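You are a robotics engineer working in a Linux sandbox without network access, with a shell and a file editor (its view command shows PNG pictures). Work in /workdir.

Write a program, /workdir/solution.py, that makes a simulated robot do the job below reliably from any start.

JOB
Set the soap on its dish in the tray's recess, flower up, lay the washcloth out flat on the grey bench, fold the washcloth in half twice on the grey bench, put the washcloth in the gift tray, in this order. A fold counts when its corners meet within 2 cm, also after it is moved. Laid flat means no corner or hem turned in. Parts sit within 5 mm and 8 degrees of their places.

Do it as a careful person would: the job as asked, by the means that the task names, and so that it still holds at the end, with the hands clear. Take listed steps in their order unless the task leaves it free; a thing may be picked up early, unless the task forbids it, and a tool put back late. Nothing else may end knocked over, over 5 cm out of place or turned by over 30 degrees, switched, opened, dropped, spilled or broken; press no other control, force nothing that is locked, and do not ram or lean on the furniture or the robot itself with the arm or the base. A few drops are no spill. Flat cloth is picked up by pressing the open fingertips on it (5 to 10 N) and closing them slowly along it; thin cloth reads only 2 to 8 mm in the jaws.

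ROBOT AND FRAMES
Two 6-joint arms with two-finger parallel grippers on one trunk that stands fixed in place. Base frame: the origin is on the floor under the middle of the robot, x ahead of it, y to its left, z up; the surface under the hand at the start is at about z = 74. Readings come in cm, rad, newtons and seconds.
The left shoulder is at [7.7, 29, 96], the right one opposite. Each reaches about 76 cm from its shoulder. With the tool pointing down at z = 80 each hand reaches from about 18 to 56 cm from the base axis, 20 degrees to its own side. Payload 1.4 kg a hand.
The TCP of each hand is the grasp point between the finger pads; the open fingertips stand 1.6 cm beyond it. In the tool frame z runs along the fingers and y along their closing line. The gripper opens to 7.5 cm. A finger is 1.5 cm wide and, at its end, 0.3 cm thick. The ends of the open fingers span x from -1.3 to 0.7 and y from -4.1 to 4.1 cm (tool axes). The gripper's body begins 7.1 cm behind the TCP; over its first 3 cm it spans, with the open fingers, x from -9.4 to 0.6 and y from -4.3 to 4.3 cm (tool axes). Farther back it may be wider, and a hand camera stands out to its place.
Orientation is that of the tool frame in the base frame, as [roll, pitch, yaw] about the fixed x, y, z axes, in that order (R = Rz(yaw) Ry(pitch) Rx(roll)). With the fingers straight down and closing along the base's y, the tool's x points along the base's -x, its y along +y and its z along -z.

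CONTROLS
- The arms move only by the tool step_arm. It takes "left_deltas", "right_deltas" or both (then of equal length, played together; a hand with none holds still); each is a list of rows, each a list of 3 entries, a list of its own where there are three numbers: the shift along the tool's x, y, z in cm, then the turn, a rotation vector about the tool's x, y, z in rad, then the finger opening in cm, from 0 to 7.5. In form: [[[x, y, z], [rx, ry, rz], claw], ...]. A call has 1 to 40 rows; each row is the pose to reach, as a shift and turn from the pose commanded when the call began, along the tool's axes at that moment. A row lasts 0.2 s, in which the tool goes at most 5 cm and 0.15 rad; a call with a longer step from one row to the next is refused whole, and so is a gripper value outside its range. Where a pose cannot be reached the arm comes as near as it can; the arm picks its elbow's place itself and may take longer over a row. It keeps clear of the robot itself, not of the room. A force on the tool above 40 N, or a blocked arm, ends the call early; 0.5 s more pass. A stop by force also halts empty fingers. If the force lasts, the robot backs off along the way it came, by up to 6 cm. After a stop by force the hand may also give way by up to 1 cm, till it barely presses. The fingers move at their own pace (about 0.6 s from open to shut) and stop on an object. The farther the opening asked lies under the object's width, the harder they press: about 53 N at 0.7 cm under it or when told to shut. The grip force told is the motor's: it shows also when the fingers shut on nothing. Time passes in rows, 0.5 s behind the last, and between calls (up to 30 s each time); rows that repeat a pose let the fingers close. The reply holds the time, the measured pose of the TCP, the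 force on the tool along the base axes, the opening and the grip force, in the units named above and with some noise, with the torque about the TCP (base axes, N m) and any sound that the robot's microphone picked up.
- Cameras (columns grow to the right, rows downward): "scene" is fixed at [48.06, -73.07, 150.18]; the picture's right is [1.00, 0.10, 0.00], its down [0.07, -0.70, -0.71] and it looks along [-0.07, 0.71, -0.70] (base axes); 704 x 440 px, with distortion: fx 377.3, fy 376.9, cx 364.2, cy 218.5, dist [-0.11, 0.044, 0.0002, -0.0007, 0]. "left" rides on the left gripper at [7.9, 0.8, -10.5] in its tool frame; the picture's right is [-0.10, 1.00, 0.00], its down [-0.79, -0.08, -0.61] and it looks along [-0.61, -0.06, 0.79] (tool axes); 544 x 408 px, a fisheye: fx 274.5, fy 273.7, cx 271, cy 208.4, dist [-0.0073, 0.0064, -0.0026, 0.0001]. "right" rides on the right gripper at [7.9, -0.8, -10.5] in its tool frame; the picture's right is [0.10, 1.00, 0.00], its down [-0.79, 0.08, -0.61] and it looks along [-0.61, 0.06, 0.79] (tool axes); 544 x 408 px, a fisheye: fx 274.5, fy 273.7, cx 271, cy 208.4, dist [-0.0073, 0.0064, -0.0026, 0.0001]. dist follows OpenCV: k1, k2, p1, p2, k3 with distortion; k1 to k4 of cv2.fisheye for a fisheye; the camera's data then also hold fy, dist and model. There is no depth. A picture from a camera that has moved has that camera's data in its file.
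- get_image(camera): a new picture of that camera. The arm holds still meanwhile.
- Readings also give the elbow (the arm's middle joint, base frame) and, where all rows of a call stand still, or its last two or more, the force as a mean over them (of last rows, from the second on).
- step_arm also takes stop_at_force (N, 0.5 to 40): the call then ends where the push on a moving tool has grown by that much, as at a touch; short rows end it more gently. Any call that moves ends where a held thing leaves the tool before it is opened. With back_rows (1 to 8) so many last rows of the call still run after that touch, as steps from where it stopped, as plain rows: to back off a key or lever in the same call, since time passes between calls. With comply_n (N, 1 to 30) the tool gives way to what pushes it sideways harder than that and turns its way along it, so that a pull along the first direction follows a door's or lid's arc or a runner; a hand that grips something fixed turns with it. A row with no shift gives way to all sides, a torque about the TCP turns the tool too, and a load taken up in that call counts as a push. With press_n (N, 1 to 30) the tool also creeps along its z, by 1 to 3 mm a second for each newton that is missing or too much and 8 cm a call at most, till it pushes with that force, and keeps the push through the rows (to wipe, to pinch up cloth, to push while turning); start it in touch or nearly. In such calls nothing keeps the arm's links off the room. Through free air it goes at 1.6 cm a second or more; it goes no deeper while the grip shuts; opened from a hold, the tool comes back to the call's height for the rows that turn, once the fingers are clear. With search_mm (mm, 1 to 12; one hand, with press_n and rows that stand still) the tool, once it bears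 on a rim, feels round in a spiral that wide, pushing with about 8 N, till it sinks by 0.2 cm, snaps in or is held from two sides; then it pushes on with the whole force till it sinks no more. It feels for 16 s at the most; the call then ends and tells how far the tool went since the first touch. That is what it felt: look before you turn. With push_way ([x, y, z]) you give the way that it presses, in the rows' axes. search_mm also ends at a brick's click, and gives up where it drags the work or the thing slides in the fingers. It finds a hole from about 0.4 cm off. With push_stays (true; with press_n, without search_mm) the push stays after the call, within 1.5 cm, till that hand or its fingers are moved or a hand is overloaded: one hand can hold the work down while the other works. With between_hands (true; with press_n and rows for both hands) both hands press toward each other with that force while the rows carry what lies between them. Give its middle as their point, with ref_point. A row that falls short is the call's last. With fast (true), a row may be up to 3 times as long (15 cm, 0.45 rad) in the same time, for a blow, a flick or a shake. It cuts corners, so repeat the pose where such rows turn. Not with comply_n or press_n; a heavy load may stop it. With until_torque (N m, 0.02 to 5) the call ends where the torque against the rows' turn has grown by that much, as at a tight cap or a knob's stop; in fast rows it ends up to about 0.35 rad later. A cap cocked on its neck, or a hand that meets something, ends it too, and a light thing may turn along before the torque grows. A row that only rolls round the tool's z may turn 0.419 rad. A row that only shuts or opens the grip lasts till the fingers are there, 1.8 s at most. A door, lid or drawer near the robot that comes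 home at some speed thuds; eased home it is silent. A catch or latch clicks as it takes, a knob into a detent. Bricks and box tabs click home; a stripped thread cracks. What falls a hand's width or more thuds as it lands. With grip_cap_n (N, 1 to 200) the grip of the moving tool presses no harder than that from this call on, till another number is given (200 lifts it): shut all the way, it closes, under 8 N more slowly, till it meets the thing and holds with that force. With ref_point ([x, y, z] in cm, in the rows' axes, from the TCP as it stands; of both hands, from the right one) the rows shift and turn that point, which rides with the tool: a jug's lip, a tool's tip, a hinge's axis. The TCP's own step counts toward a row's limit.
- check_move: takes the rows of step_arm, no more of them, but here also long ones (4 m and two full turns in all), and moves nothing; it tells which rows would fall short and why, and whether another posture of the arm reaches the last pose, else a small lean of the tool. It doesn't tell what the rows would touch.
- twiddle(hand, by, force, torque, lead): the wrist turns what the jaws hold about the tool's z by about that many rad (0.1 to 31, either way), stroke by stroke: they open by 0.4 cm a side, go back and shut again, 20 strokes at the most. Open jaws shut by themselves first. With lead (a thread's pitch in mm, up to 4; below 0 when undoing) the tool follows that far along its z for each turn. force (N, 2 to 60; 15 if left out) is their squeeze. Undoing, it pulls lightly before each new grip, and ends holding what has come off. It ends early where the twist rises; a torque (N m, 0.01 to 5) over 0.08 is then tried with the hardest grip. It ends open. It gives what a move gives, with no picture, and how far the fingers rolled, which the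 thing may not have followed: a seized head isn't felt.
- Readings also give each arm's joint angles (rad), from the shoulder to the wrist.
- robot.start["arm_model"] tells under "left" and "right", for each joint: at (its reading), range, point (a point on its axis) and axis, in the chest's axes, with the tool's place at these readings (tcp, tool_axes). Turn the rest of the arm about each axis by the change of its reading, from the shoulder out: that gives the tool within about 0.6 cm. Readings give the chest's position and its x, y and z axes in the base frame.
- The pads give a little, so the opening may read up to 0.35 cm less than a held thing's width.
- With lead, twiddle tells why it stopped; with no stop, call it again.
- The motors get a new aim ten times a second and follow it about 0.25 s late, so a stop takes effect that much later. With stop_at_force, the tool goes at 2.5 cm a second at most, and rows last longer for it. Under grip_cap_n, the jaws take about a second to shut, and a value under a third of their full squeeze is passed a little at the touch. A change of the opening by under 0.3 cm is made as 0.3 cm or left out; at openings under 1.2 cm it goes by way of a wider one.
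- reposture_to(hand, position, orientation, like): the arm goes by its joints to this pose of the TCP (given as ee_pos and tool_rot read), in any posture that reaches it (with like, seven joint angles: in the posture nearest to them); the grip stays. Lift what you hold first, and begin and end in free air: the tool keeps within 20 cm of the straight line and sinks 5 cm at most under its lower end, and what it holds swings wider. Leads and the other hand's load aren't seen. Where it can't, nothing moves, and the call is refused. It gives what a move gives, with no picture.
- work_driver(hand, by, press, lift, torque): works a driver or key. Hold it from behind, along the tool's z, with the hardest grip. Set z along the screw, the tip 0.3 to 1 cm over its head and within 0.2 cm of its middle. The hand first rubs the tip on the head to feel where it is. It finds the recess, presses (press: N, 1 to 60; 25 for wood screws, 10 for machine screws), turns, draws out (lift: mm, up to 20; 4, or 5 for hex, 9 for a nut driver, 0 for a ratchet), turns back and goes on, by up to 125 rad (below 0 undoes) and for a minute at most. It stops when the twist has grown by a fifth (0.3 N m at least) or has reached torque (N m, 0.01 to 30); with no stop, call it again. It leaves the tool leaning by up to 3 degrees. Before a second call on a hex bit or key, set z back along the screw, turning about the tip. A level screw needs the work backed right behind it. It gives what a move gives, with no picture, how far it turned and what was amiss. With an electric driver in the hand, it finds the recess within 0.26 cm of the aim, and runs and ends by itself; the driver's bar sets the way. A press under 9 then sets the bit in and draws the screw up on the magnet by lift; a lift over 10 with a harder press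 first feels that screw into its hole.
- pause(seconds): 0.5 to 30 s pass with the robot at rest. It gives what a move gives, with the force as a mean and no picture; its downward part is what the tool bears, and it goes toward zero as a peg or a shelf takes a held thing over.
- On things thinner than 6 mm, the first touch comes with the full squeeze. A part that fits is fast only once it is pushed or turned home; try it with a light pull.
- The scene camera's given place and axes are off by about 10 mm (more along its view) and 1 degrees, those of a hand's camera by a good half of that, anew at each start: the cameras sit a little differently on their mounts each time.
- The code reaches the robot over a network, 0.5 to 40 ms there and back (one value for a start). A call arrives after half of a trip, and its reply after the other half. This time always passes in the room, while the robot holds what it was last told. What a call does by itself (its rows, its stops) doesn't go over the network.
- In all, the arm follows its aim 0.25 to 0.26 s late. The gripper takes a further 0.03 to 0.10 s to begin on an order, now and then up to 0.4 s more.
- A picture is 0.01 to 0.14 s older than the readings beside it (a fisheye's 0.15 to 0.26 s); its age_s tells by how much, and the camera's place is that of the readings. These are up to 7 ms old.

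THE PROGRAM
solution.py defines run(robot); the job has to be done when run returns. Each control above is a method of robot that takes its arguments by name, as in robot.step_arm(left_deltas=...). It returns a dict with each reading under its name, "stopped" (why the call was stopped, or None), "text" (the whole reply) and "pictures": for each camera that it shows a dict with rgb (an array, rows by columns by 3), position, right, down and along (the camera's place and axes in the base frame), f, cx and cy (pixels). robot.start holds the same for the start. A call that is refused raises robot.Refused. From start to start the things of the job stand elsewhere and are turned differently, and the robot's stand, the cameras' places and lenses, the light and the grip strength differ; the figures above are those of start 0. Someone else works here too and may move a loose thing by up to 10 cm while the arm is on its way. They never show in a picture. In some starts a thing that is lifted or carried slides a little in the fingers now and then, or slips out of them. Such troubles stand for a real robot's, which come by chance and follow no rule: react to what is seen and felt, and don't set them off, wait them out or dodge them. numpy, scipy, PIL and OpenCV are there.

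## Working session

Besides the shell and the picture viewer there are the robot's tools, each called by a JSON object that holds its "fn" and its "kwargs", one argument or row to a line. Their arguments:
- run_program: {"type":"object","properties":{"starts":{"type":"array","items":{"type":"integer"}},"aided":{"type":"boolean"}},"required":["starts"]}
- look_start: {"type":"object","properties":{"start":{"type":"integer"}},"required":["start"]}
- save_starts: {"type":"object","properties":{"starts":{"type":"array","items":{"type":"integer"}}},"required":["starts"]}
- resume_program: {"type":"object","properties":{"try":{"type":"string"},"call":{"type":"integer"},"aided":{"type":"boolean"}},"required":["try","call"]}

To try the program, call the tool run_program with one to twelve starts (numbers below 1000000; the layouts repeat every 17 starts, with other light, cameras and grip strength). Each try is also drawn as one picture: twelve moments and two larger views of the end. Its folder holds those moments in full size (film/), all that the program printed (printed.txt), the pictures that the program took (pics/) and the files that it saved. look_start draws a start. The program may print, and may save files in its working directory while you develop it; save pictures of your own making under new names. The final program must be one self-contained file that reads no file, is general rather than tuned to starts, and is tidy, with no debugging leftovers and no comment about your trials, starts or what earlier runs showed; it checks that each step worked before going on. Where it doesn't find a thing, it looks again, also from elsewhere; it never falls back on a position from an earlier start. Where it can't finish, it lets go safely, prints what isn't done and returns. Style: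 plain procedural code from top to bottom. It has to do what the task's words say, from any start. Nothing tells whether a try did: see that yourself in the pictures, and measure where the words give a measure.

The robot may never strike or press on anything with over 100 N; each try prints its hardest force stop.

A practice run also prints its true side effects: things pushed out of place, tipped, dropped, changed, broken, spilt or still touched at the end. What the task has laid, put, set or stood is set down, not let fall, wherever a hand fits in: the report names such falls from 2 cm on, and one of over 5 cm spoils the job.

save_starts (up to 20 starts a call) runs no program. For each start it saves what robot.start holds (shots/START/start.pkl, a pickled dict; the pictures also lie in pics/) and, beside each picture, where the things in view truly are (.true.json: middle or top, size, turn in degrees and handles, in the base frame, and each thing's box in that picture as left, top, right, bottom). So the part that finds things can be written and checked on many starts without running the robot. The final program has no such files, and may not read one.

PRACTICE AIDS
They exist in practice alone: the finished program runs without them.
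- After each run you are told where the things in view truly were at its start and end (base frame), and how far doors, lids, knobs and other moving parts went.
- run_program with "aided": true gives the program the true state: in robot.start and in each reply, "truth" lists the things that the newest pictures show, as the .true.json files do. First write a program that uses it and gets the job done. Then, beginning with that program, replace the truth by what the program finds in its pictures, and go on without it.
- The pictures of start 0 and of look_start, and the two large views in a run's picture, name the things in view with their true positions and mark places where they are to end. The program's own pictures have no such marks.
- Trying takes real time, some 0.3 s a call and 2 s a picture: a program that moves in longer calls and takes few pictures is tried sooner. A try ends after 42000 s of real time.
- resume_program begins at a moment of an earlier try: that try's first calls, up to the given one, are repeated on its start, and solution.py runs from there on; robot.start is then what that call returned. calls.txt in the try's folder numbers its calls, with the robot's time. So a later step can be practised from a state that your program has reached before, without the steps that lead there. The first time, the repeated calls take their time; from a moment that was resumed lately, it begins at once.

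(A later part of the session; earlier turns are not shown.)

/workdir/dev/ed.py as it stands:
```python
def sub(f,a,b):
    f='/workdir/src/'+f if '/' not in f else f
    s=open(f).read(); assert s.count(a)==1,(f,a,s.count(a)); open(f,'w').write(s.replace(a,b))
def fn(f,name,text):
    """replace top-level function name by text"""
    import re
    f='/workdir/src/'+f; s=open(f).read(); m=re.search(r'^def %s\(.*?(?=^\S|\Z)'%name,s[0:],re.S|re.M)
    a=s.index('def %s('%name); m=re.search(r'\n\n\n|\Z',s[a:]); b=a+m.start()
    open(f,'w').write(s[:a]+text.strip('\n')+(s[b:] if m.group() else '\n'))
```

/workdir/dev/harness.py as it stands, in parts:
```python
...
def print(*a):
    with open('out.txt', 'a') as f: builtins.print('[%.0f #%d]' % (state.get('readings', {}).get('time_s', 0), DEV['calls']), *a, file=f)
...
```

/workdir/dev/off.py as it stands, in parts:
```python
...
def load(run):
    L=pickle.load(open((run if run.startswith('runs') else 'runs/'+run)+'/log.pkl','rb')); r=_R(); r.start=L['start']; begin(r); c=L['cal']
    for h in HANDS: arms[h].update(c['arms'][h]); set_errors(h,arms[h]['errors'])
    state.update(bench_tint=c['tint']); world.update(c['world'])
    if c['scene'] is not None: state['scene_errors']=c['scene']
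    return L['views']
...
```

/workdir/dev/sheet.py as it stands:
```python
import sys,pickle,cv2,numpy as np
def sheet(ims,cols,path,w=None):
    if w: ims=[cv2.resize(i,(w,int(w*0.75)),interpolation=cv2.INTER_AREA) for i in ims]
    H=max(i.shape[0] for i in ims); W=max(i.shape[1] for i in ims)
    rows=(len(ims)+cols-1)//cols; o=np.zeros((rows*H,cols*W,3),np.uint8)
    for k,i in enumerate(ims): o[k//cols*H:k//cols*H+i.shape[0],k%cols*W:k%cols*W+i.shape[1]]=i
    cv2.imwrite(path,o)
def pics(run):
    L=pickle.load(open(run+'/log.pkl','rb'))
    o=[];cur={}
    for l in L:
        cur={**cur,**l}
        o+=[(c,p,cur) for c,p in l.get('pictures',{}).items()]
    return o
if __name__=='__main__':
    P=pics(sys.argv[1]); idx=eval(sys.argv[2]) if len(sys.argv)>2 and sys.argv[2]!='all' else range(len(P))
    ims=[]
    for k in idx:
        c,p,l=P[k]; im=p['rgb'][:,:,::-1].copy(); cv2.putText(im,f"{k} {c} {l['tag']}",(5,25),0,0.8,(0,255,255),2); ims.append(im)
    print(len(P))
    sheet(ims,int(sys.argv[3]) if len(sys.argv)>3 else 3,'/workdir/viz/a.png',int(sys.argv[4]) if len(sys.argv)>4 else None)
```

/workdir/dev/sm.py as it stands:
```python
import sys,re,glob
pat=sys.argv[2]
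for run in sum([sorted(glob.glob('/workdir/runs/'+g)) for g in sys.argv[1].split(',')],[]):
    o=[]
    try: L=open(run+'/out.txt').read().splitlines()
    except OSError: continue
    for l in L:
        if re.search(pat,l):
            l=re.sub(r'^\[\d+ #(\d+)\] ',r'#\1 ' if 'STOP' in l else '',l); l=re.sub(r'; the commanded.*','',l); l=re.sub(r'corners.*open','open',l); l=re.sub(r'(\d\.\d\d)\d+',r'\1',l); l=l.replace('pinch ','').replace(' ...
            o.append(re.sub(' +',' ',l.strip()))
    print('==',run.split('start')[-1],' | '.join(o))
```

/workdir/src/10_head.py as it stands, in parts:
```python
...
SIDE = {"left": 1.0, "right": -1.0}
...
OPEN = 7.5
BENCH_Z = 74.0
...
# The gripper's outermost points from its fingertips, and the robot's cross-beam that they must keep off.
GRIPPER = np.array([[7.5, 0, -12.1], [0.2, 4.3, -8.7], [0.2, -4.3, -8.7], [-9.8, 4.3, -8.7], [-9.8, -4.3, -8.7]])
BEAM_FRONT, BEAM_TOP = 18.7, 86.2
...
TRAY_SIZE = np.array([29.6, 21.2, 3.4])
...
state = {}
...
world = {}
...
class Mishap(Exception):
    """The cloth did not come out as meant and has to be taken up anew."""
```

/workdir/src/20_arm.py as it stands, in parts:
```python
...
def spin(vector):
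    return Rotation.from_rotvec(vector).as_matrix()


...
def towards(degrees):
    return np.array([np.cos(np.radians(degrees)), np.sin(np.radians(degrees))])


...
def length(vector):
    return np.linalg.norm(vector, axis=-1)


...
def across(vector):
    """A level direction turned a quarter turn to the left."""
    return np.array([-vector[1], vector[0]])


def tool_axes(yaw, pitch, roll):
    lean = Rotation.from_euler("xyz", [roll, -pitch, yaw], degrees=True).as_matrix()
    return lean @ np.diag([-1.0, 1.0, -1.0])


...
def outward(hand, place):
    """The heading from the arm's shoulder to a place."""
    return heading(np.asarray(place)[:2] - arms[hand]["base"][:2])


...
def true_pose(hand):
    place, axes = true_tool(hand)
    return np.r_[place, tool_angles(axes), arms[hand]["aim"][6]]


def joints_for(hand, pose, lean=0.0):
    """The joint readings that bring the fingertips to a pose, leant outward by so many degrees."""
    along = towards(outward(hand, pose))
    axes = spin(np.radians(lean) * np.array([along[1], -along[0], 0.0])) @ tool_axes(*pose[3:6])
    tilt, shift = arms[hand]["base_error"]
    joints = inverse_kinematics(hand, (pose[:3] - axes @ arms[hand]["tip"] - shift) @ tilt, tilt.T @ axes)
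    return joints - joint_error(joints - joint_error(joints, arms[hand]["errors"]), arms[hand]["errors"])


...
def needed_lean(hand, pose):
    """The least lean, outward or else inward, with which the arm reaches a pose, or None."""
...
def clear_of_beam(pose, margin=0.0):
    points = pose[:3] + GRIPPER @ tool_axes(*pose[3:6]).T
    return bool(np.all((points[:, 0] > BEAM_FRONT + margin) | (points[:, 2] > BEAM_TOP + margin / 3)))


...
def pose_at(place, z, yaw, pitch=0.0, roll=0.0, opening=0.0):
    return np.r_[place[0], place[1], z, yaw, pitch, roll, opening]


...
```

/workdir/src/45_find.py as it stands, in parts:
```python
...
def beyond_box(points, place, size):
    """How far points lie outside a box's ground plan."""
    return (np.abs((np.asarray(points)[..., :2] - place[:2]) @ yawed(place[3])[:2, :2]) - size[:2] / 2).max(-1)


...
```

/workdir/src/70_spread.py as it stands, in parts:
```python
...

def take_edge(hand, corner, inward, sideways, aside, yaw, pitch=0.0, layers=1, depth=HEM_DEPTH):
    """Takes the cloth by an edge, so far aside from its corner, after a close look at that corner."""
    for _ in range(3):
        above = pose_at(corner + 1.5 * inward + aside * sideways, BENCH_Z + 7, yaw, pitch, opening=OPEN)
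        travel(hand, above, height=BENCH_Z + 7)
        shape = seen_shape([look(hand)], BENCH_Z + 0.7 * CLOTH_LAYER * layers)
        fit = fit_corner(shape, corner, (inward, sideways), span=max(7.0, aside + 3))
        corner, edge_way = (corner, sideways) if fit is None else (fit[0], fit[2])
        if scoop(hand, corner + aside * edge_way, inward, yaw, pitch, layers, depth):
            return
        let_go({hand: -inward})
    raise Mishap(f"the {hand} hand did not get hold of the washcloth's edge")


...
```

```bash
cd /workdir && python3 dev/sm.py '016*' 'TRANSPORT 9|FOLDED|TRUE cloth.*open 0\.[2345]' | cut -c1-230 | head -60; cat dev/ed.py; cat dev/b11.py
```

```text
== 0 TRUE cloth [[54.7, 13.8, 74.3], [55.1, 12.4, 75.7], [52.8, -16.8, 76.0], [54.1, -16.1, 74.3]] open 0.52 top 76.3 gaps [ 2. 2.3 28.6 29.3 29.9 30.7] | TRUE cloth [[54.1, -4.8, 77.2], [54.0, -6.8, 76.1], [55.7, -6.4, 75.4], [56
== 10 
== 11 
== 12 
== 2 TRUE cloth [[50.6, 14.2, 74.3], [51.1, 12.7, 75.9], [51.1, -16.4, 75.9], [52.3, -15.6, 74.3]] open 0.52 top 76.3 gaps [ 2.2 2.2 28.4 29.1 29.8 30.6] | TRUE cloth [[40.6, 8.1, 74.3], [54.1, -2.3, 74.3], [28.8, -16.2, 74.3], [3
== 3 
== 4 TRUE cloth [[51.2, 24.9, 74.3], [51.2, 24.2, 75.8], [50.7, -5.2, 75.9], [51.3, -4.7, 74.3]] open 0.52 top 76.2 gaps [ 1.7 1.8 28.9 29.4 29.6 30.1] | TRUE cloth [[50.2, -3.5, 76.4], [49.8, -5.0, 75.2], [51.2, -3.2, 74.9], [51.
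== 5 TRUE cloth [[50.6, 15.3, 74.3], [50.5, 14.2, 76.0], [51.1, -14.9, 75.8], [51.9, -14.4, 74.3]] open 0.51 top 76.2 gaps [ 1.8 2. 28.7 29.1 29.7 30.2] | TRUE cloth [[52.0, -6.2, 76.6], [51.9, -7.6, 75.4], [52.7, -6.1, 74.9], [53
== 6 TRUE cloth [[53.7, 4.2, 74.3], [53.8, 3.1, 76.0], [53.0, -25.9, 75.9], [53.8, -25.3, 74.3]] open 0.53 top 76.2 gaps [ 1.9 2. 28.5 29. 29.5 30.2] | TRUE cloth [[54.7, -13.5, 76.5], [54.8, -14.6, 75.4], [56.9, -13.0, 75.5], [57
== 7 
== 8 TRUE cloth [[52.8, 3.1, 74.3], [52.6, 2.3, 75.9], [50.9, -26.8, 75.8], [50.9, -26.6, 74.3]] open 0.51 top 76.2 gaps [ 1.5 1.8 29. 29.1 29.8 30. ] | TRUE cloth [[52.3, -14.2, 76.4], [51.8, -15.8, 75.5], [53.9, -14.2, 75.5], [5
== 9 TRUE cloth [[51.5, 10.7, 74.3], [52.2, 9.1, 76.1], [50.6, -20.0, 75.8], [51.5, -18.9, 74.3]] open 0.52 top 76.4 gaps [ 2.1 2.5 28.1 29.1 29.6 30.7]
def sub(f,a,b):
    f='/workdir/src/'+f if '/' not in f else f
    s=open(f).read(); assert s.count(a)==1,(f,a,s.count(a)); open(f,'w').write(s.replace(a,b))
def fn(f,name,text):
    """replace top-level function name by text"""
    import re
    f='/workdir/src/'+f; s=open(f).read(); m=re.search(r'^def %s\(.*?(?=^\S|\Z)'%name,s[0:],re.S|re.M)
    a=s.index('def %s('%name); m=re.search(r'\n\n\n|\Z',s[a:]); b=a+m.start()
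    open(f,'w').write(s[:a]+text.strip('\n')+(s[b:] if m.group() else '\n'))
import sys; sys.path.insert(0,'/workdir/dev')
from off import *
np.set_printoptions(precision=1,floatmode='fixed',sign=' ')
own=lambda e:np.array(e['truth']['washcloth']['own_corners'])
for run in sorted(glob.glob('runs/'+sys.argv[1])):
    V=load(run); L=pickle.load(open(run+'/log.pkl','rb'))['log']
    ks=[k for k,e in enumerate(V) if e['who'].endswith('fold_in_half>take_edge') and not V[k-1]['who'].endswith('fold_in_half>take_edge')]
    for k0 in ks:
        C=own(V[k0]); near=np.argsort(C[:,0])[:2]; far=np.argsort(C[:,0])[2:]
        B,Cc=near[np.argsort(C[near,1])]; A,D=far[np.argsort(C[far,1])]
        k1=next((k for k in range(k0,len(V)) if V[k]['who'].endswith('fold_in_half>measure_sheet')),None)
        if k1 is None: continue
        F=own(V[k1]); left=unit(F[D,:2]-F[A,:2]); ah=-across(left); R=np.c_[ah,left]
        def pose(k,h): state['readings']=V[k]['readings']; return true_pose(h)
        g={}
        for n,t,r in L:
            if V[k0]['call']<n<V[k1]['call'] and t.endswith('scoop'):
                state['readings']=r
                for h in HANDS:
                    if r[h+'_finger_gap']<1 and h not in g: g[h]=true_pose(h)
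        o=f"{run[5:]:12} F1 flat near z {C[[Cc,B],2]-74} grip L{(g['left'][:2]-C[Cc,:2])@R} R{(g['right'][:2]-C[B,:2])@R}"
        if V[k1-1]['tag']=='before_release':
            P=own(V[k1-1]); o+=f" rel L{(pose(k1-1,'left')[:2]-P[D,:2])@R} R{(pose(k1-1,'right')[:2]-P[A,:2])@R}"
        print(o,f"-> C-D{(F[Cc,:2]-F[D,:2])@R} B-A{(F[B,:2]-F[A,:2])@R} z{F[[Cc,B],2]-74}")
        k2=next((k for k in range(k1,min(k1+9,len(V))) if V[k]['who'].endswith('fold_again>measure_sheet')),None)
        if k2 is None: continue
        G=own(V[k2]); g=None
        for n,t,r in L:
            if V[k1]['call']<n<V[k2]['call'] and t.endswith('scoop') and r['left_finger_gap']<1: state['readings']=r; g=true_pose('left'); gap=r['left_finger_gap']; break
        P=own(V[k2-1]); p=pose(k2-1,'left'); R2=np.c_[towards(p[3]),across(towards(p[3]))]; S=own(V[k2-2])
        print(f"{'':12} F2 grip-D{(g[:2]-F[D,:2])@R} yaw{g[3]-heading(ah):.0f} p{g[4]:.0f} gap{gap} rel-A{(p[:2]-P[A,:2])@R2} yaw{p[3]-heading(ah):.0f} p{p[4]:.0f} r{p[5]:.0f} Amoved{(P[A,:2]-S[A,:2])@R2} heldD{(P[D,:2]-p[:2])@R2} -> B{(G[B,:2]-G[A,:2])@R2} C{(G[Cc,:2]-G[A,:2])@R2} D{(G[D,:2]-G[A,:2])@R2}")
```

```bash
cd /workdir && grep -h 'TRANSPORT 9' runs/016*/out.txt | cut -c1-250; python3 dev/b11.py '016*' | cut -c1-260
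```

```text
[890 #538] TRANSPORT 9 True 7.0 4.5 press 3 pitch 22.0 gap 0.95 before [[-0.8, -0.9, 1.1], [-2.5, -1.4, 1.8], [-2.5, 0.6, 2.9]] after [[0.1, -1.5, 0.2], [-1.6, -1.2, 2.0], [-1.2, 0.7, 2.7]] spread 2.5
[896 #538] TRANSPORT 9 True 7.0 4.5 press 3 pitch 0.0 gap 0.98 before [[-1.0, -0.4, 0.6], [-0.9, -0.2, 1.1], [-0.2, 1.4, 1.9]] after [[-1.5, -0.8, 1.0], [-1.3, -0.6, 1.6], [-0.5, 0.3, 2.2]] spread 1.7
[563 #365] TRANSPORT 9 True 7.0 4.5 press 3 pitch 0.0 gap 1.01 before [[-2.6, -2.0, 0.1], [-4.7, -3.1, 0.0], [-4.4, -2.1, 1.8]] after [[-3.1, -1.3, 0.1], [-5.1, -1.9, 0.5], [-4.4, -0.2, 1.9]] spread 5.4
[544 #355] TRANSPORT 9 True 7.0 4.5 press 3 pitch 0.0 gap 1.04 before [[-2.3, -3.8, 0.0], [-3.1, -3.8, 0.6], [-2.8, -2.1, 2.3]] after [[-1.8, -0.6, 0.8], [-2.7, -2.2, 1.6], [-2.7, -0.9, 3.6]] spread 3.5
[900 #579] TRANSPORT 9 True 7.0 4.5 press 3 pitch 30.0 gap 1.55 before [[2.1, 2.0, 0.0], [0.2, 1.5, 2.6], [0.4, 2.8, 2.4]] after [[2.4, 1.8, -1.4], [0.7, 2.2, 0.3], [1.1, 3.9, 0.5]] spread 4.0
[625 #393] TRANSPORT 9 True 7.0 4.5 press 3 pitch 26.0 gap 1.02 before [[-0.9, -1.8, 0.6], [0.3, -1.7, 0.0], [0.1, -0.4, 1.8]] after [[-1.6, -1.6, 0.8], [-0.6, -2.3, 0.0], [-0.6, -0.1, 2.0]] spread 2.4
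016_start0   F1 flat near z [ 0.3  0.3] grip L[ 3.2 -1.7] R[ 3.8  1.9] rel L[-3.5 -2.6] R[-3.7  0.9] -> C-D[ 0.4 -1.4] B-A[-1.3 -0.7] z[ 1.7  2.0]
             F2 grip-D[-3.0 -3.6] yaw-2 p14 gap0.48 rel-A[-5.3  2.8] yaw2 p18 r-3 Amoved[-0.1 -0.1] heldD[ 2.2  0.3] -> B[-0.9 -0.8] C[-2.6 -1.2] D[-2.5  0.8]
016_start2   F1 flat near z [ 0.6  0.4] grip L[ 3.3 -1.4] R[ 3.5  1.7] rel L[-3.1 -2.3] R[-4.0  0.9] -> C-D[ 0.4 -1.5] B-A[-1.2 -0.7] z[ 1.9  1.9]
016_start2   F1 flat near z [ 0.7  1.3] grip L[ 3.7 -1.1] R[ 2.7  1.9] rel L[-3.5 -2.1] R[-3.9  1.0] -> C-D[-0.2 -1.6] B-A[-1.0 -0.4] z[ 1.8  1.1]
             F2 grip-D[-4.1 -3.8] yaw-1 p15 gap0.42 rel-A[-5.5  2.8] yaw-3 p17 r-2 Amoved[ 0.0  0.0] heldD[ 3.4  0.4] -> B[-1.0 -0.4] C[-0.9 -0.2] D[-0.2  1.4]
016_start4   F1 flat near z [ 0.4  0.5] grip L[ 3.3 -1.5] R[ 3.2  1.6] rel L[-3.1 -2.2] R[-4.0  0.7] -> C-D[-0.0 -0.7] B-A[-0.6 -0.5] z[ 1.8  1.9]
             F2 grip-D[-3.6 -3.4] yaw-1 p12 gap0.62 rel-A[-5.1  2.6] yaw-3 p12 r-1 Amoved[ 0.0 -0.2] heldD[ 3.6  1.4] -> B[-0.3 -0.6] C[-1.6 -2.5] D[-1.3 -1.0]
016_start5   F1 flat near z [ 0.5  0.3] grip L[ 3.3 -1.4] R[ 3.1  1.3] rel L[-3.5 -2.1] R[-4.1  0.7] -> C-D[-0.1 -1.1] B-A[-0.8 -0.5] z[ 2.0  1.8]
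             F2 grip-D[-4.3 -3.2] yaw-0 p10 gap0.61 rel-A[-5.3  3.3] yaw2 p12 r-2 Amoved[-0.0 -0.4] heldD[ 4.2  0.8] -> B[-0.4 -0.5] C[-1.3 -1.9] D[-1.1 -0.5]
016_start6   F1 flat near z [ 0.3  0.4] grip L[ 3.5 -1.8] R[ 3.4  1.1] rel L[-3.4 -2.2] R[-4.0  0.6] -> C-D[ 0.1 -1.1] B-A[-0.8 -0.6] z[ 2.0  1.9]
             F2 grip-D[-1.6 -4.1] yaw-1 p28 gap0.59 rel-A[-4.6  3.0] yaw9 p33 r-7 Amoved[ 0.1 -0.2] heldD[ 2.2  0.4] -> B[-0.6 -0.5] C[-2.9 -1.8] D[-2.8 -0.7]
016_start6   F1 flat near z [ 0.3  0.3] grip L[ 3.5 -1.8] R[ 3.3  1.6] rel L[-3.4 -2.7] R[-4.0  0.6] -> C-D[ 0.3 -1.4] B-A[-0.8 -0.8] z[ 1.7  1.2]
             F2 grip-D[-1.6 -3.9] yaw-1 p31 gap0.59 rel-A[-5.5  3.1] yaw-2 p29 r-0 Amoved[ 0.3 -0.2] heldD[ 1.7  1.1] -> B[-0.7 -1.0] C[-2.9 -1.3] D[-3.5 -0.4]
016_start8   F1 flat near z [ 0.6  0.3] grip L[ 3.1 -1.7] R[ 3.2  1.5] rel L[-3.8 -2.2] R[-3.6  1.0] -> C-D[-0.1 -0.8] B-A[ 0.0 -0.2] z[ 1.9  1.8]
             F2 grip-D[-2.7 -3.9] yaw1 p28 gap0.59 rel-A[-4.4  3.2] yaw7 p30 r-3 Amoved[-0.0 -0.1] heldD[ 2.8  1.2] -> B[ 0.1 -0.3] C[-2.1 -1.8] D[-1.5 -0.2]
016_start9   F1 flat near z [ 0.5  0.9] grip L[ 3.5 -1.4] R[ 3.1  1.3] rel L[-4.3 -2.4] R[-3.8  0.0] -> C-D[ 0.7 -1.6] B-A[-0.9 -1.1] z[ 2.1  1.8]
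```

```bash
cd /workdir && python3 - <<'E'
import sys; sys.path.insert(0,'dev')
from ed import *
sub('70_spread.py','''def take_edge(''','''def camera_over(hand, place, yaw, z=BENCH_Z + 7.5):
    """The pose at this height that brings the hand's camera as nearly over a place as the arm reaches."""
    out = towards(outward(hand, place))
    best = (np.inf, None)
    for turn in (0, 15, 30, 45):
        for beyond in np.arange(-12.0, 8.0):
            axes = tool_axes(yaw - turn * np.sign(yaw), 0, 0)
            pose = pose_at(place + beyond * out - (axes @ CAMERA)[:2], z, yaw - turn * np.sign(yaw), opening=OPEN)
            lean = needed_lean(hand, pose)
            if lean is not None and clear_of_beam(pose, 0.5):
                miss = length(pose[:2] + (leant_axes(hand, pose, lean) @ CAMERA)[:2] - place) + turn / 30 + abs(lean) / 20
                best = min(best, (miss, pose), key=lambda pair: pair[0])
    return best[1]


def take_edge(''')
sub('20_arm.py','''def joints_for(hand, pose, lean=0.0):
    """The joint readings that bring the fingertips to a pose, leant outward by so many degrees."""
    along = towards(outward(hand, pose))
    axes = spin(np.radians(lean) * np.array([along[1], -along[0], 0.0])) @ tool_axes(*pose[3:6])
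''','''def leant_axes(hand, pose, lean):
    """The tool's axes in a pose, leant outward by so many degrees."""
    along = towards(outward(hand, pose))
    return spin(np.radians(lean) * np.array([along[1], -along[0], 0.0])) @ tool_axes(*pose[3:6])


def joints_for(hand, pose, lean=0.0):
    """The joint readings that bring the fingertips to a pose, leant outward by so many degrees."""
    axes = leant_axes(hand, pose, lean)
''')
sub('10_head.py','''GRIPPER = np.array([[7.5, 0, -12.1], [0.2,''','''CAMERA = np.array([7.5, 0.0, -12.1])
GRIPPER = np.array([CAMERA, [0.2,''')
E
cat > /tmp/t.py <<'E'
import sys; sys.path.insert(0,'/workdir/dev')
from off import *
np.set_printoptions(precision=1)
V=load('runs/016_start0')
for hand,yaw,pts in (('left',-90,[(51,25),(54.7,13.8),(53.7,4.2),(57,3)]),('right',90,[(51,-3),(56,-6),(57,-13),(54,-16),(57,-2)])):
  for p in pts:
    p=np.array(p,float); want=p+[2,5*SIDE[hand]]
    t=time.time(); pose=camera_over(hand,want,yaw); l=needed_lean(hand,pose)
    print(hand,p,pose[:4],round(l),'eye-corner',pose[:3]+leant_axes(hand,pose,l)@CAMERA-np.r_[p,74],round(time.time()-t,2))
E
python3 /tmp/t.py
```

```text
left [51. 25.] [ 53.   22.5  81.5 -90. ] 0 eye-corner [ 2.   5.  19.6] 0.07
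left [54.7 13.8] [ 59.6  10.7  81.5 -90. ] 15 eye-corner [ 2.2  5.4 18.6] 0.14
left [53.7  4.2] [ 60.3  -0.2  81.5 -90. ] 28 eye-corner [ 2.1  5.6 16.5] 0.18
left [57.  3.] [ 65.5  -2.2  81.5 -90. ] 40 eye-corner [ 2.3  5.6 14.4] 0.19
right [51. -3.] [58.4  2.  81.5 90. ] 33 eye-corner [ 2.4 -5.6 15.6] 0.18
right [56. -6.] [64.6 -1.1 81.5 90. ] 41 eye-corner [ 2.2 -5.8 14.4] 0.2
right [ 57. -13.] [64.9 -9.2 81.5 90. ] 33 eye-corner [ 2.  -5.8 16.2] 0.18
right [ 54. -16.] [ 59.9 -12.8  81.5  90. ] 20 eye-corner [ 2.2 -5.5 18.1] 0.16
right [57. -2.] [65.4  3.3 81.5 90. ] 49 eye-corner [ 1.5 -6.1 12.7] 0.28
```

```bash
cd /workdir && python3 - <<'E'
import sys; sys.path.insert(0,'dev')
from ed import *
fn('70_spread.py','camera_over','''
def camera_over(hand, place, yaws, z=BENCH_Z + 7.5):
    """The most upright pose, at this height and one of these yaws, that has the hand's camera over a place."""
    out = towards(outward(hand, place))
    best = (np.inf, None)
    for yaw in yaws:
        for beyond in np.arange(-10.0, 8.0):
            pose = pose_at(place + beyond * out - (tool_axes(yaw, 0, 0) @ CAMERA)[:2], z, yaw, opening=OPEN)
            lean = needed_lean(hand, pose)
            if lean is not None and clear_of_beam(pose, 0.5):
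                miss = length(pose[:2] + (leant_axes(hand, pose, lean) @ CAMERA)[:2] - place) + abs(lean) / 10
                best = min(best, (miss, pose), key=lambda pair: pair[0])
    if best[1] is None:
        raise Mishap("the washcloth lies too far off")
    return best[1]
''')
E
cat > /tmp/t.py <<'E'
import sys; sys.path.insert(0,'/workdir/dev')
from off import *
np.set_printoptions(precision=1)
V=load('runs/016_start0')
for hand,yaw,pts in (('left',-90,[(51,25),(54.7,13.8),(53.7,4.2),(57,3)]),('right',90,[(51,-3),(56,-6),(57,-13),(54,-16),(57,-2),(52,-26)])):
  for p in pts:
    p=np.array(p,float); want=p+[1.5,4*SIDE[hand]]
    t=time.time(); pose=camera_over(hand,want,-SIDE[hand]*np.arange(90,136,15)); l=needed_lean(hand,pose)
    print(hand,p,pose[:4],round(l),'eye-corner',pose[:3]+leant_axes(hand,pose,l)@CAMERA-np.r_[p,74],round(time.time()-t,2), np.degrees(joints_for(hand,pose,l)))
E
python3 /tmp/t.py
```

```text
left [51. 25.] [ 52.5  21.5  81.5 -90. ] 0 eye-corner [ 1.5  4.  19.6] 0.1 [-17.   49.1  67.7  56.9  -1.3 -73.1]
left [54.7 13.8] [  52.5   11.3   81.5 -120. ] 0 eye-corner [ 1.5  4.  19.6] 0.06 [-28.7  52.9  60.5  60.3  -1.4 -91.3]
left [53.7  4.2] [  49.9    2.9   81.5 -135. ] 0 eye-corner [ 1.5  4.  19.6] 0.11 [-38.5  56.8  52.9  63.8  -1.6 -96.5]
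left [57.  3.] [  54.1    1.3   81.5 -135. ] 7 eye-corner [ 1.2  4.3 19.7] 0.2 [-37.3  62.2  43.2  61.6  -0.8 -97.7]
right [51. -3.] [ 47.2  -1.7  81.5 135. ] 0 eye-corner [ 1.5 -4.  19.6] 0.17 [39.8 62.  44.7 76.7 -0.1 95.8]
right [56. -6.] [ 53.1  -4.3  81.5 135. ] 7 eye-corner [ 1.2 -4.3 19.8] 0.21 [ 33.8  63.3  43.   70.5  -0.8 101.8]
right [ 57. -13.] [ 53.2 -11.7  81.5 135. ] 0 eye-corner [ 1.5 -4.  19.6] 0.17 [ 26.5  60.4  48.1  75.   -0.3 109.1]
right [ 54. -16.] [ 51.8 -13.5  81.5 120. ] 0 eye-corner [ 1.5 -4.  19.6] 0.12 [25.7 57.6 53.5 72.5 -0.4 94.9]
right [57. -2.] [ 56.8   1.   81.5 135. ] 20 eye-corner [ 1.5 -4.5 19.5] 0.26 [36.4 65.  43.4 54.9 -1.9 99.2]
right [ 52. -26.] [ 53.5 -22.5  81.5  90. ] 0 eye-corner [ 1.5 -4.  19.6] 0.21 [15.  62.2 45.  76.5 -0.6 75.6]
```

```bash
cd /workdir && cat dev/zoom.py dev/raw.py; python3 - <<'E'
import sys; sys.path.insert(0,'/workdir/dev')
from off import *
import collections
for run in sorted(glob.glob('runs/016*')):
    V=load(run); print(run, [e['tag'] for e in V if e['tag'].endswith('_p0')])
E
```

```text
import sys,re; sys.path.insert(0,'/workdir/dev')
from off import *
a=sys.argv[1:]+[None]*5; ims=[]; W=int(a[3] or 300)
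for run in sum([sorted(glob.glob('runs/'+g)) for g in a[0].split(',')],[]):
    V=load(run)
    for k,e in enumerate(V):
        if re.search(a[1],f"{k}:{e['camera']}:{e['tag']}:"):
            C=np.array(e['truth']['washcloth']['own_corners']); c=C.mean(0)
            v=mv(e); g=make_grid(c[:2]+[-8,-4],c[:2]+[4,8],12/W)[::-1,::-1][:W,:W]
            im=np.nan_to_num(top_view(v,e['picture']['rgb'][:,:,::-1].astype(np.float32),g,c[2])); im=np.clip((im-im.mean())*1.8+128,0,255).astype(np.uint8).copy()
            for i,p in enumerate(C[np.argsort(C[:,2])]):
                q=on_level(v,project(v,p)[None],c[2])[0]; px=tuple(int(x) for x in((g[0,0]-q[:2])/(12/W))[::-1]); cv2.circle(im,px,2,(0,0,255),-1); cv2.putText(im,'ABCD'[i],px,0,.4,(0,255,255),1)
            cv2.putText(im,f"s{run.split('start')[1]} {k} {e['tag'][-26:]}",(3,14),0,.45,(0,255,255),1); ims.append(im)
print(len(ims)); sheet(ims,int(a[2] or 5),'viz/a.png')
"""raw.py RUNGLOBS TAGREGEX cols width [marks] : raw pictures w/ true corners"""
import sys,re; sys.path.insert(0,'/workdir/dev')
from off import *
a=sys.argv[1:]+[None]*5; ims=[]; W=int(a[3] or 400)
if os.path.exists('viz/a.png'): os.remove('viz/a.png')
for run in sum([sorted(glob.glob('runs/'+g)) for g in a[0].split(',')],[]):
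    V=load(run)
    for k,e in enumerate(V):
        if re.search(a[1],f"{k}:{e['camera']}:{e['tag']}:"):
            im=e['picture']['rgb'][:,:,::-1].copy(); v=mv(e)
            if a[4]!='0':
                for i,c in enumerate(e['truth']['washcloth']['own_corners']): cv2.circle(im,tuple(int(x) for x in project(v,np.array(c))),2,(0,0,255),-1)
            im=cv2.resize(im,(W,W*3//4),interpolation=cv2.INTER_AREA)
            cv2.putText(im,f"s{run.split('start')[1]} {k} {e['camera'][0]} {e['tag'][-26:]}",(3,14),0,.45,(0,255,255),1); ims.append(im)
print(len(ims)); sheet(ims,int(a[2] or 4),'viz/a.png')
runs/016_start0 ['fold2_p0', 't9tray_p0']
runs/016_start10 []
runs/016_start11 []
runs/016_start12 []
runs/016_start2 ['fold2_p0', 't9tray_p0']
runs/016_start3 []
runs/016_start4 ['fold2_p0', 't0_p0', 't1_p0', 't9tray_p0']
runs/016_start5 ['fold2_p0', 't0_p0', 't1_p0', 't9tray_p0']
runs/016_start6 ['fold2_p0', 't0_p0', 't1_p0', 'fold2_p0', 't0_p0', 't1_p0', 't9tray_p0']
runs/016_start7 []
runs/016_start8 ['fold2_p0', 't0_p0', 't1_p0', 't9tray_p0']
runs/016_start9 []
```

```bash
cd /workdir && python3 dev/zoom.py '016_start[2456]' ':(t9tray|t0)_p[01234]:' 5 300
```

```text
40
```

View /workdir/viz/a.png

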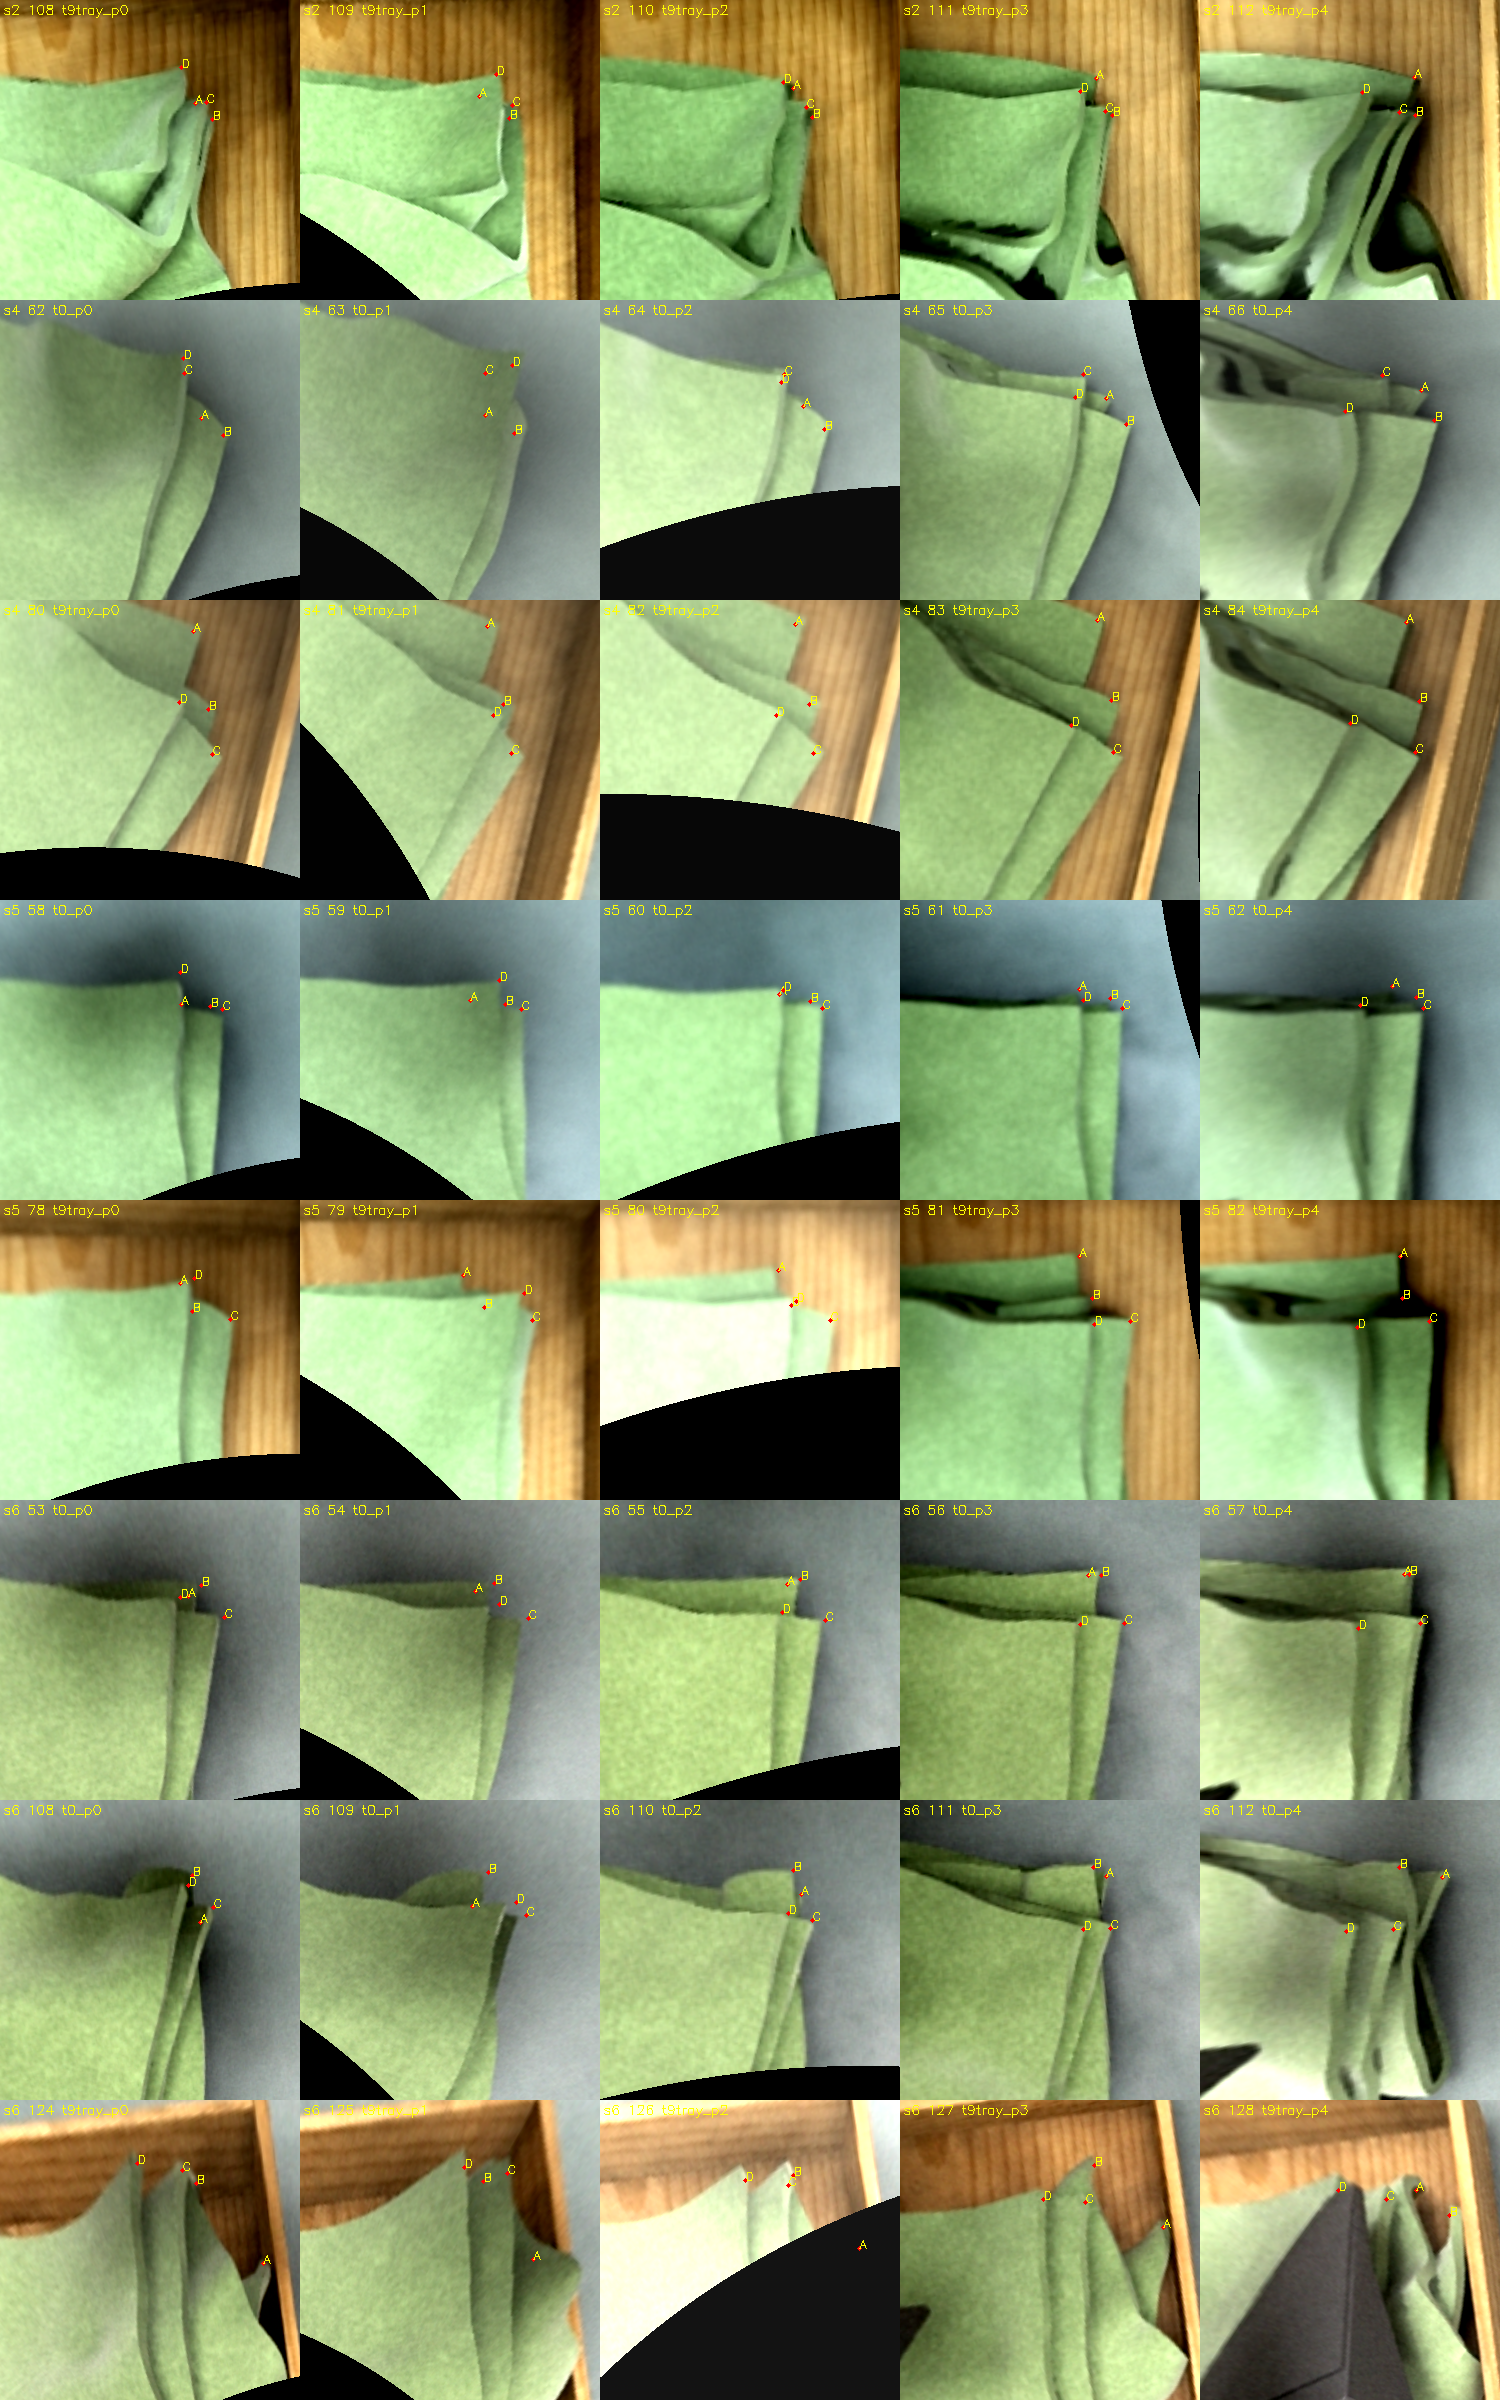

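```bash
cd /workdir; grep -v ODD runs/016_start11/out.txt | cut -c1-200 | head -24; python3 - <<'E'
import sys; sys.path.insert(0,'/workdir/dev')
from off import *
V=load('runs/016_start11'); L=pickle.load(open('runs/016_start11/log.pkl','rb'))['log']
print(world['tray'],world['front'])
t=V[-1]['truth']['round soap']; print(t['centre'],t['foot_top_z'],t['tilt'], beyond_box(np.array(t['centre']),world['tray'],TRAY_SIZE))
n=0
for c,tag,r in L:
    if r.get('stopped') and n<4:
        state['readings']=r; p=true_pose('right'); n+=1
        f=p[:2]+np.outer([-4.2,4.2],across(towards(p[3])))
        print(c,tag,p,beyond_box(f,world['tray'],TRAY_SIZE), r['right_contact_force'])
E
```

```text
[2 #4] . plan_move dish (('left', 0), [29.2, -8.4, 74.0, -90.0])
[14 #12] . pick_up left True 5.51
[25 #19] . set_down left True 7.47
[29 #22] . plan_move dish (('right', 0), [36.7, -41.6, 76.9, 7.2])
[41 #30] . pick_up right True 5.55
[59 #39] . set_down right True 7.51
[70 #48] the dish is 0.16, 0.10 cm from its place
[70 #48] TRUE dish True [0.19, 0.14] 76.8 tilt 0
[74 #51] . plan_move soap (('left', 30), [28.0, -8.4, 74.0, 0.0])
[91 #63] . pick_up left True 4.74
[102 #70] . set_down left True 7.44
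[106 #73] . plan_move soap (('right', 0), [36.8, -41.5, 78.8, 7.2])
[118 #82] . pick_up right True 4.66
[118 #83] STOPPED set_into_tray stopped in row 13 (right hand): the held thing left the tool; the commanded pose is now the measured one {}
[127 #88] . plan_move soap (('right', 0), [36.8, -41.5, 78.8, 7.2])
[132 #94] STOPPED pick_up stopped in row 3 (right hand): the force on the tool passed its limit at 58 N (the readings are from after the stop); the commanded pose is now the measured one {}
[137 #96] . pick_up right False 7.51
[139 #99] . plan_move soap (('right', 0), [36.8, -41.5, 78.8, 7.2])
[144 #105] STOPPED pick_up stopped in row 3 (right hand): the force on the tool passed its limit at 49 N (the readings are from after the stop); the commanded pose is now the measured one {}
[149 #107] . pick_up right False 7.47
[152 #110] . plan_move soap (('right', 0), [36.8, -41.5, 78.8, 7.2])
[157 #116] STOPPED pick_up stopped in row 3 (right hand): the force on the tool passed its limit at 48 N (the readings are from after the stop); the commanded pose is now the measured one {}
[162 #118] . pick_up right False 7.51
[164 #121] . plan_move soap (('right', 0), [36.8, -41.5, 78.8, 7.2])
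[ 46.03 -40.15  74.     8.94] 22.199999999999957
[34.6, -28.2, 75.2] [74.0, 76.4] 0 2.9819507412751403
83 set_into_tray [ 34.45 -32.59  81.51  51.92  -0.14  -0.08   7.51] [-4.4   1.75] [3.1, -0.3, -0.2]
94 pick_up [ 34.03 -28.32  77.4  -46.16  -0.74  -0.89   7.51] [0.54 5.35] [4.7, -0.6, 12.0]
105 pick_up [ 34.35 -28.37  77.4  -46.55  -0.34  -0.62   7.51] [0.47 5.23] [4.7, -0.4, 13.9]
116 pick_up [ 34.33 -28.26  77.42 -46.08  -0.12  -0.38   7.51] [0.55 5.37] [2.7, -0.3, 8.5]
```

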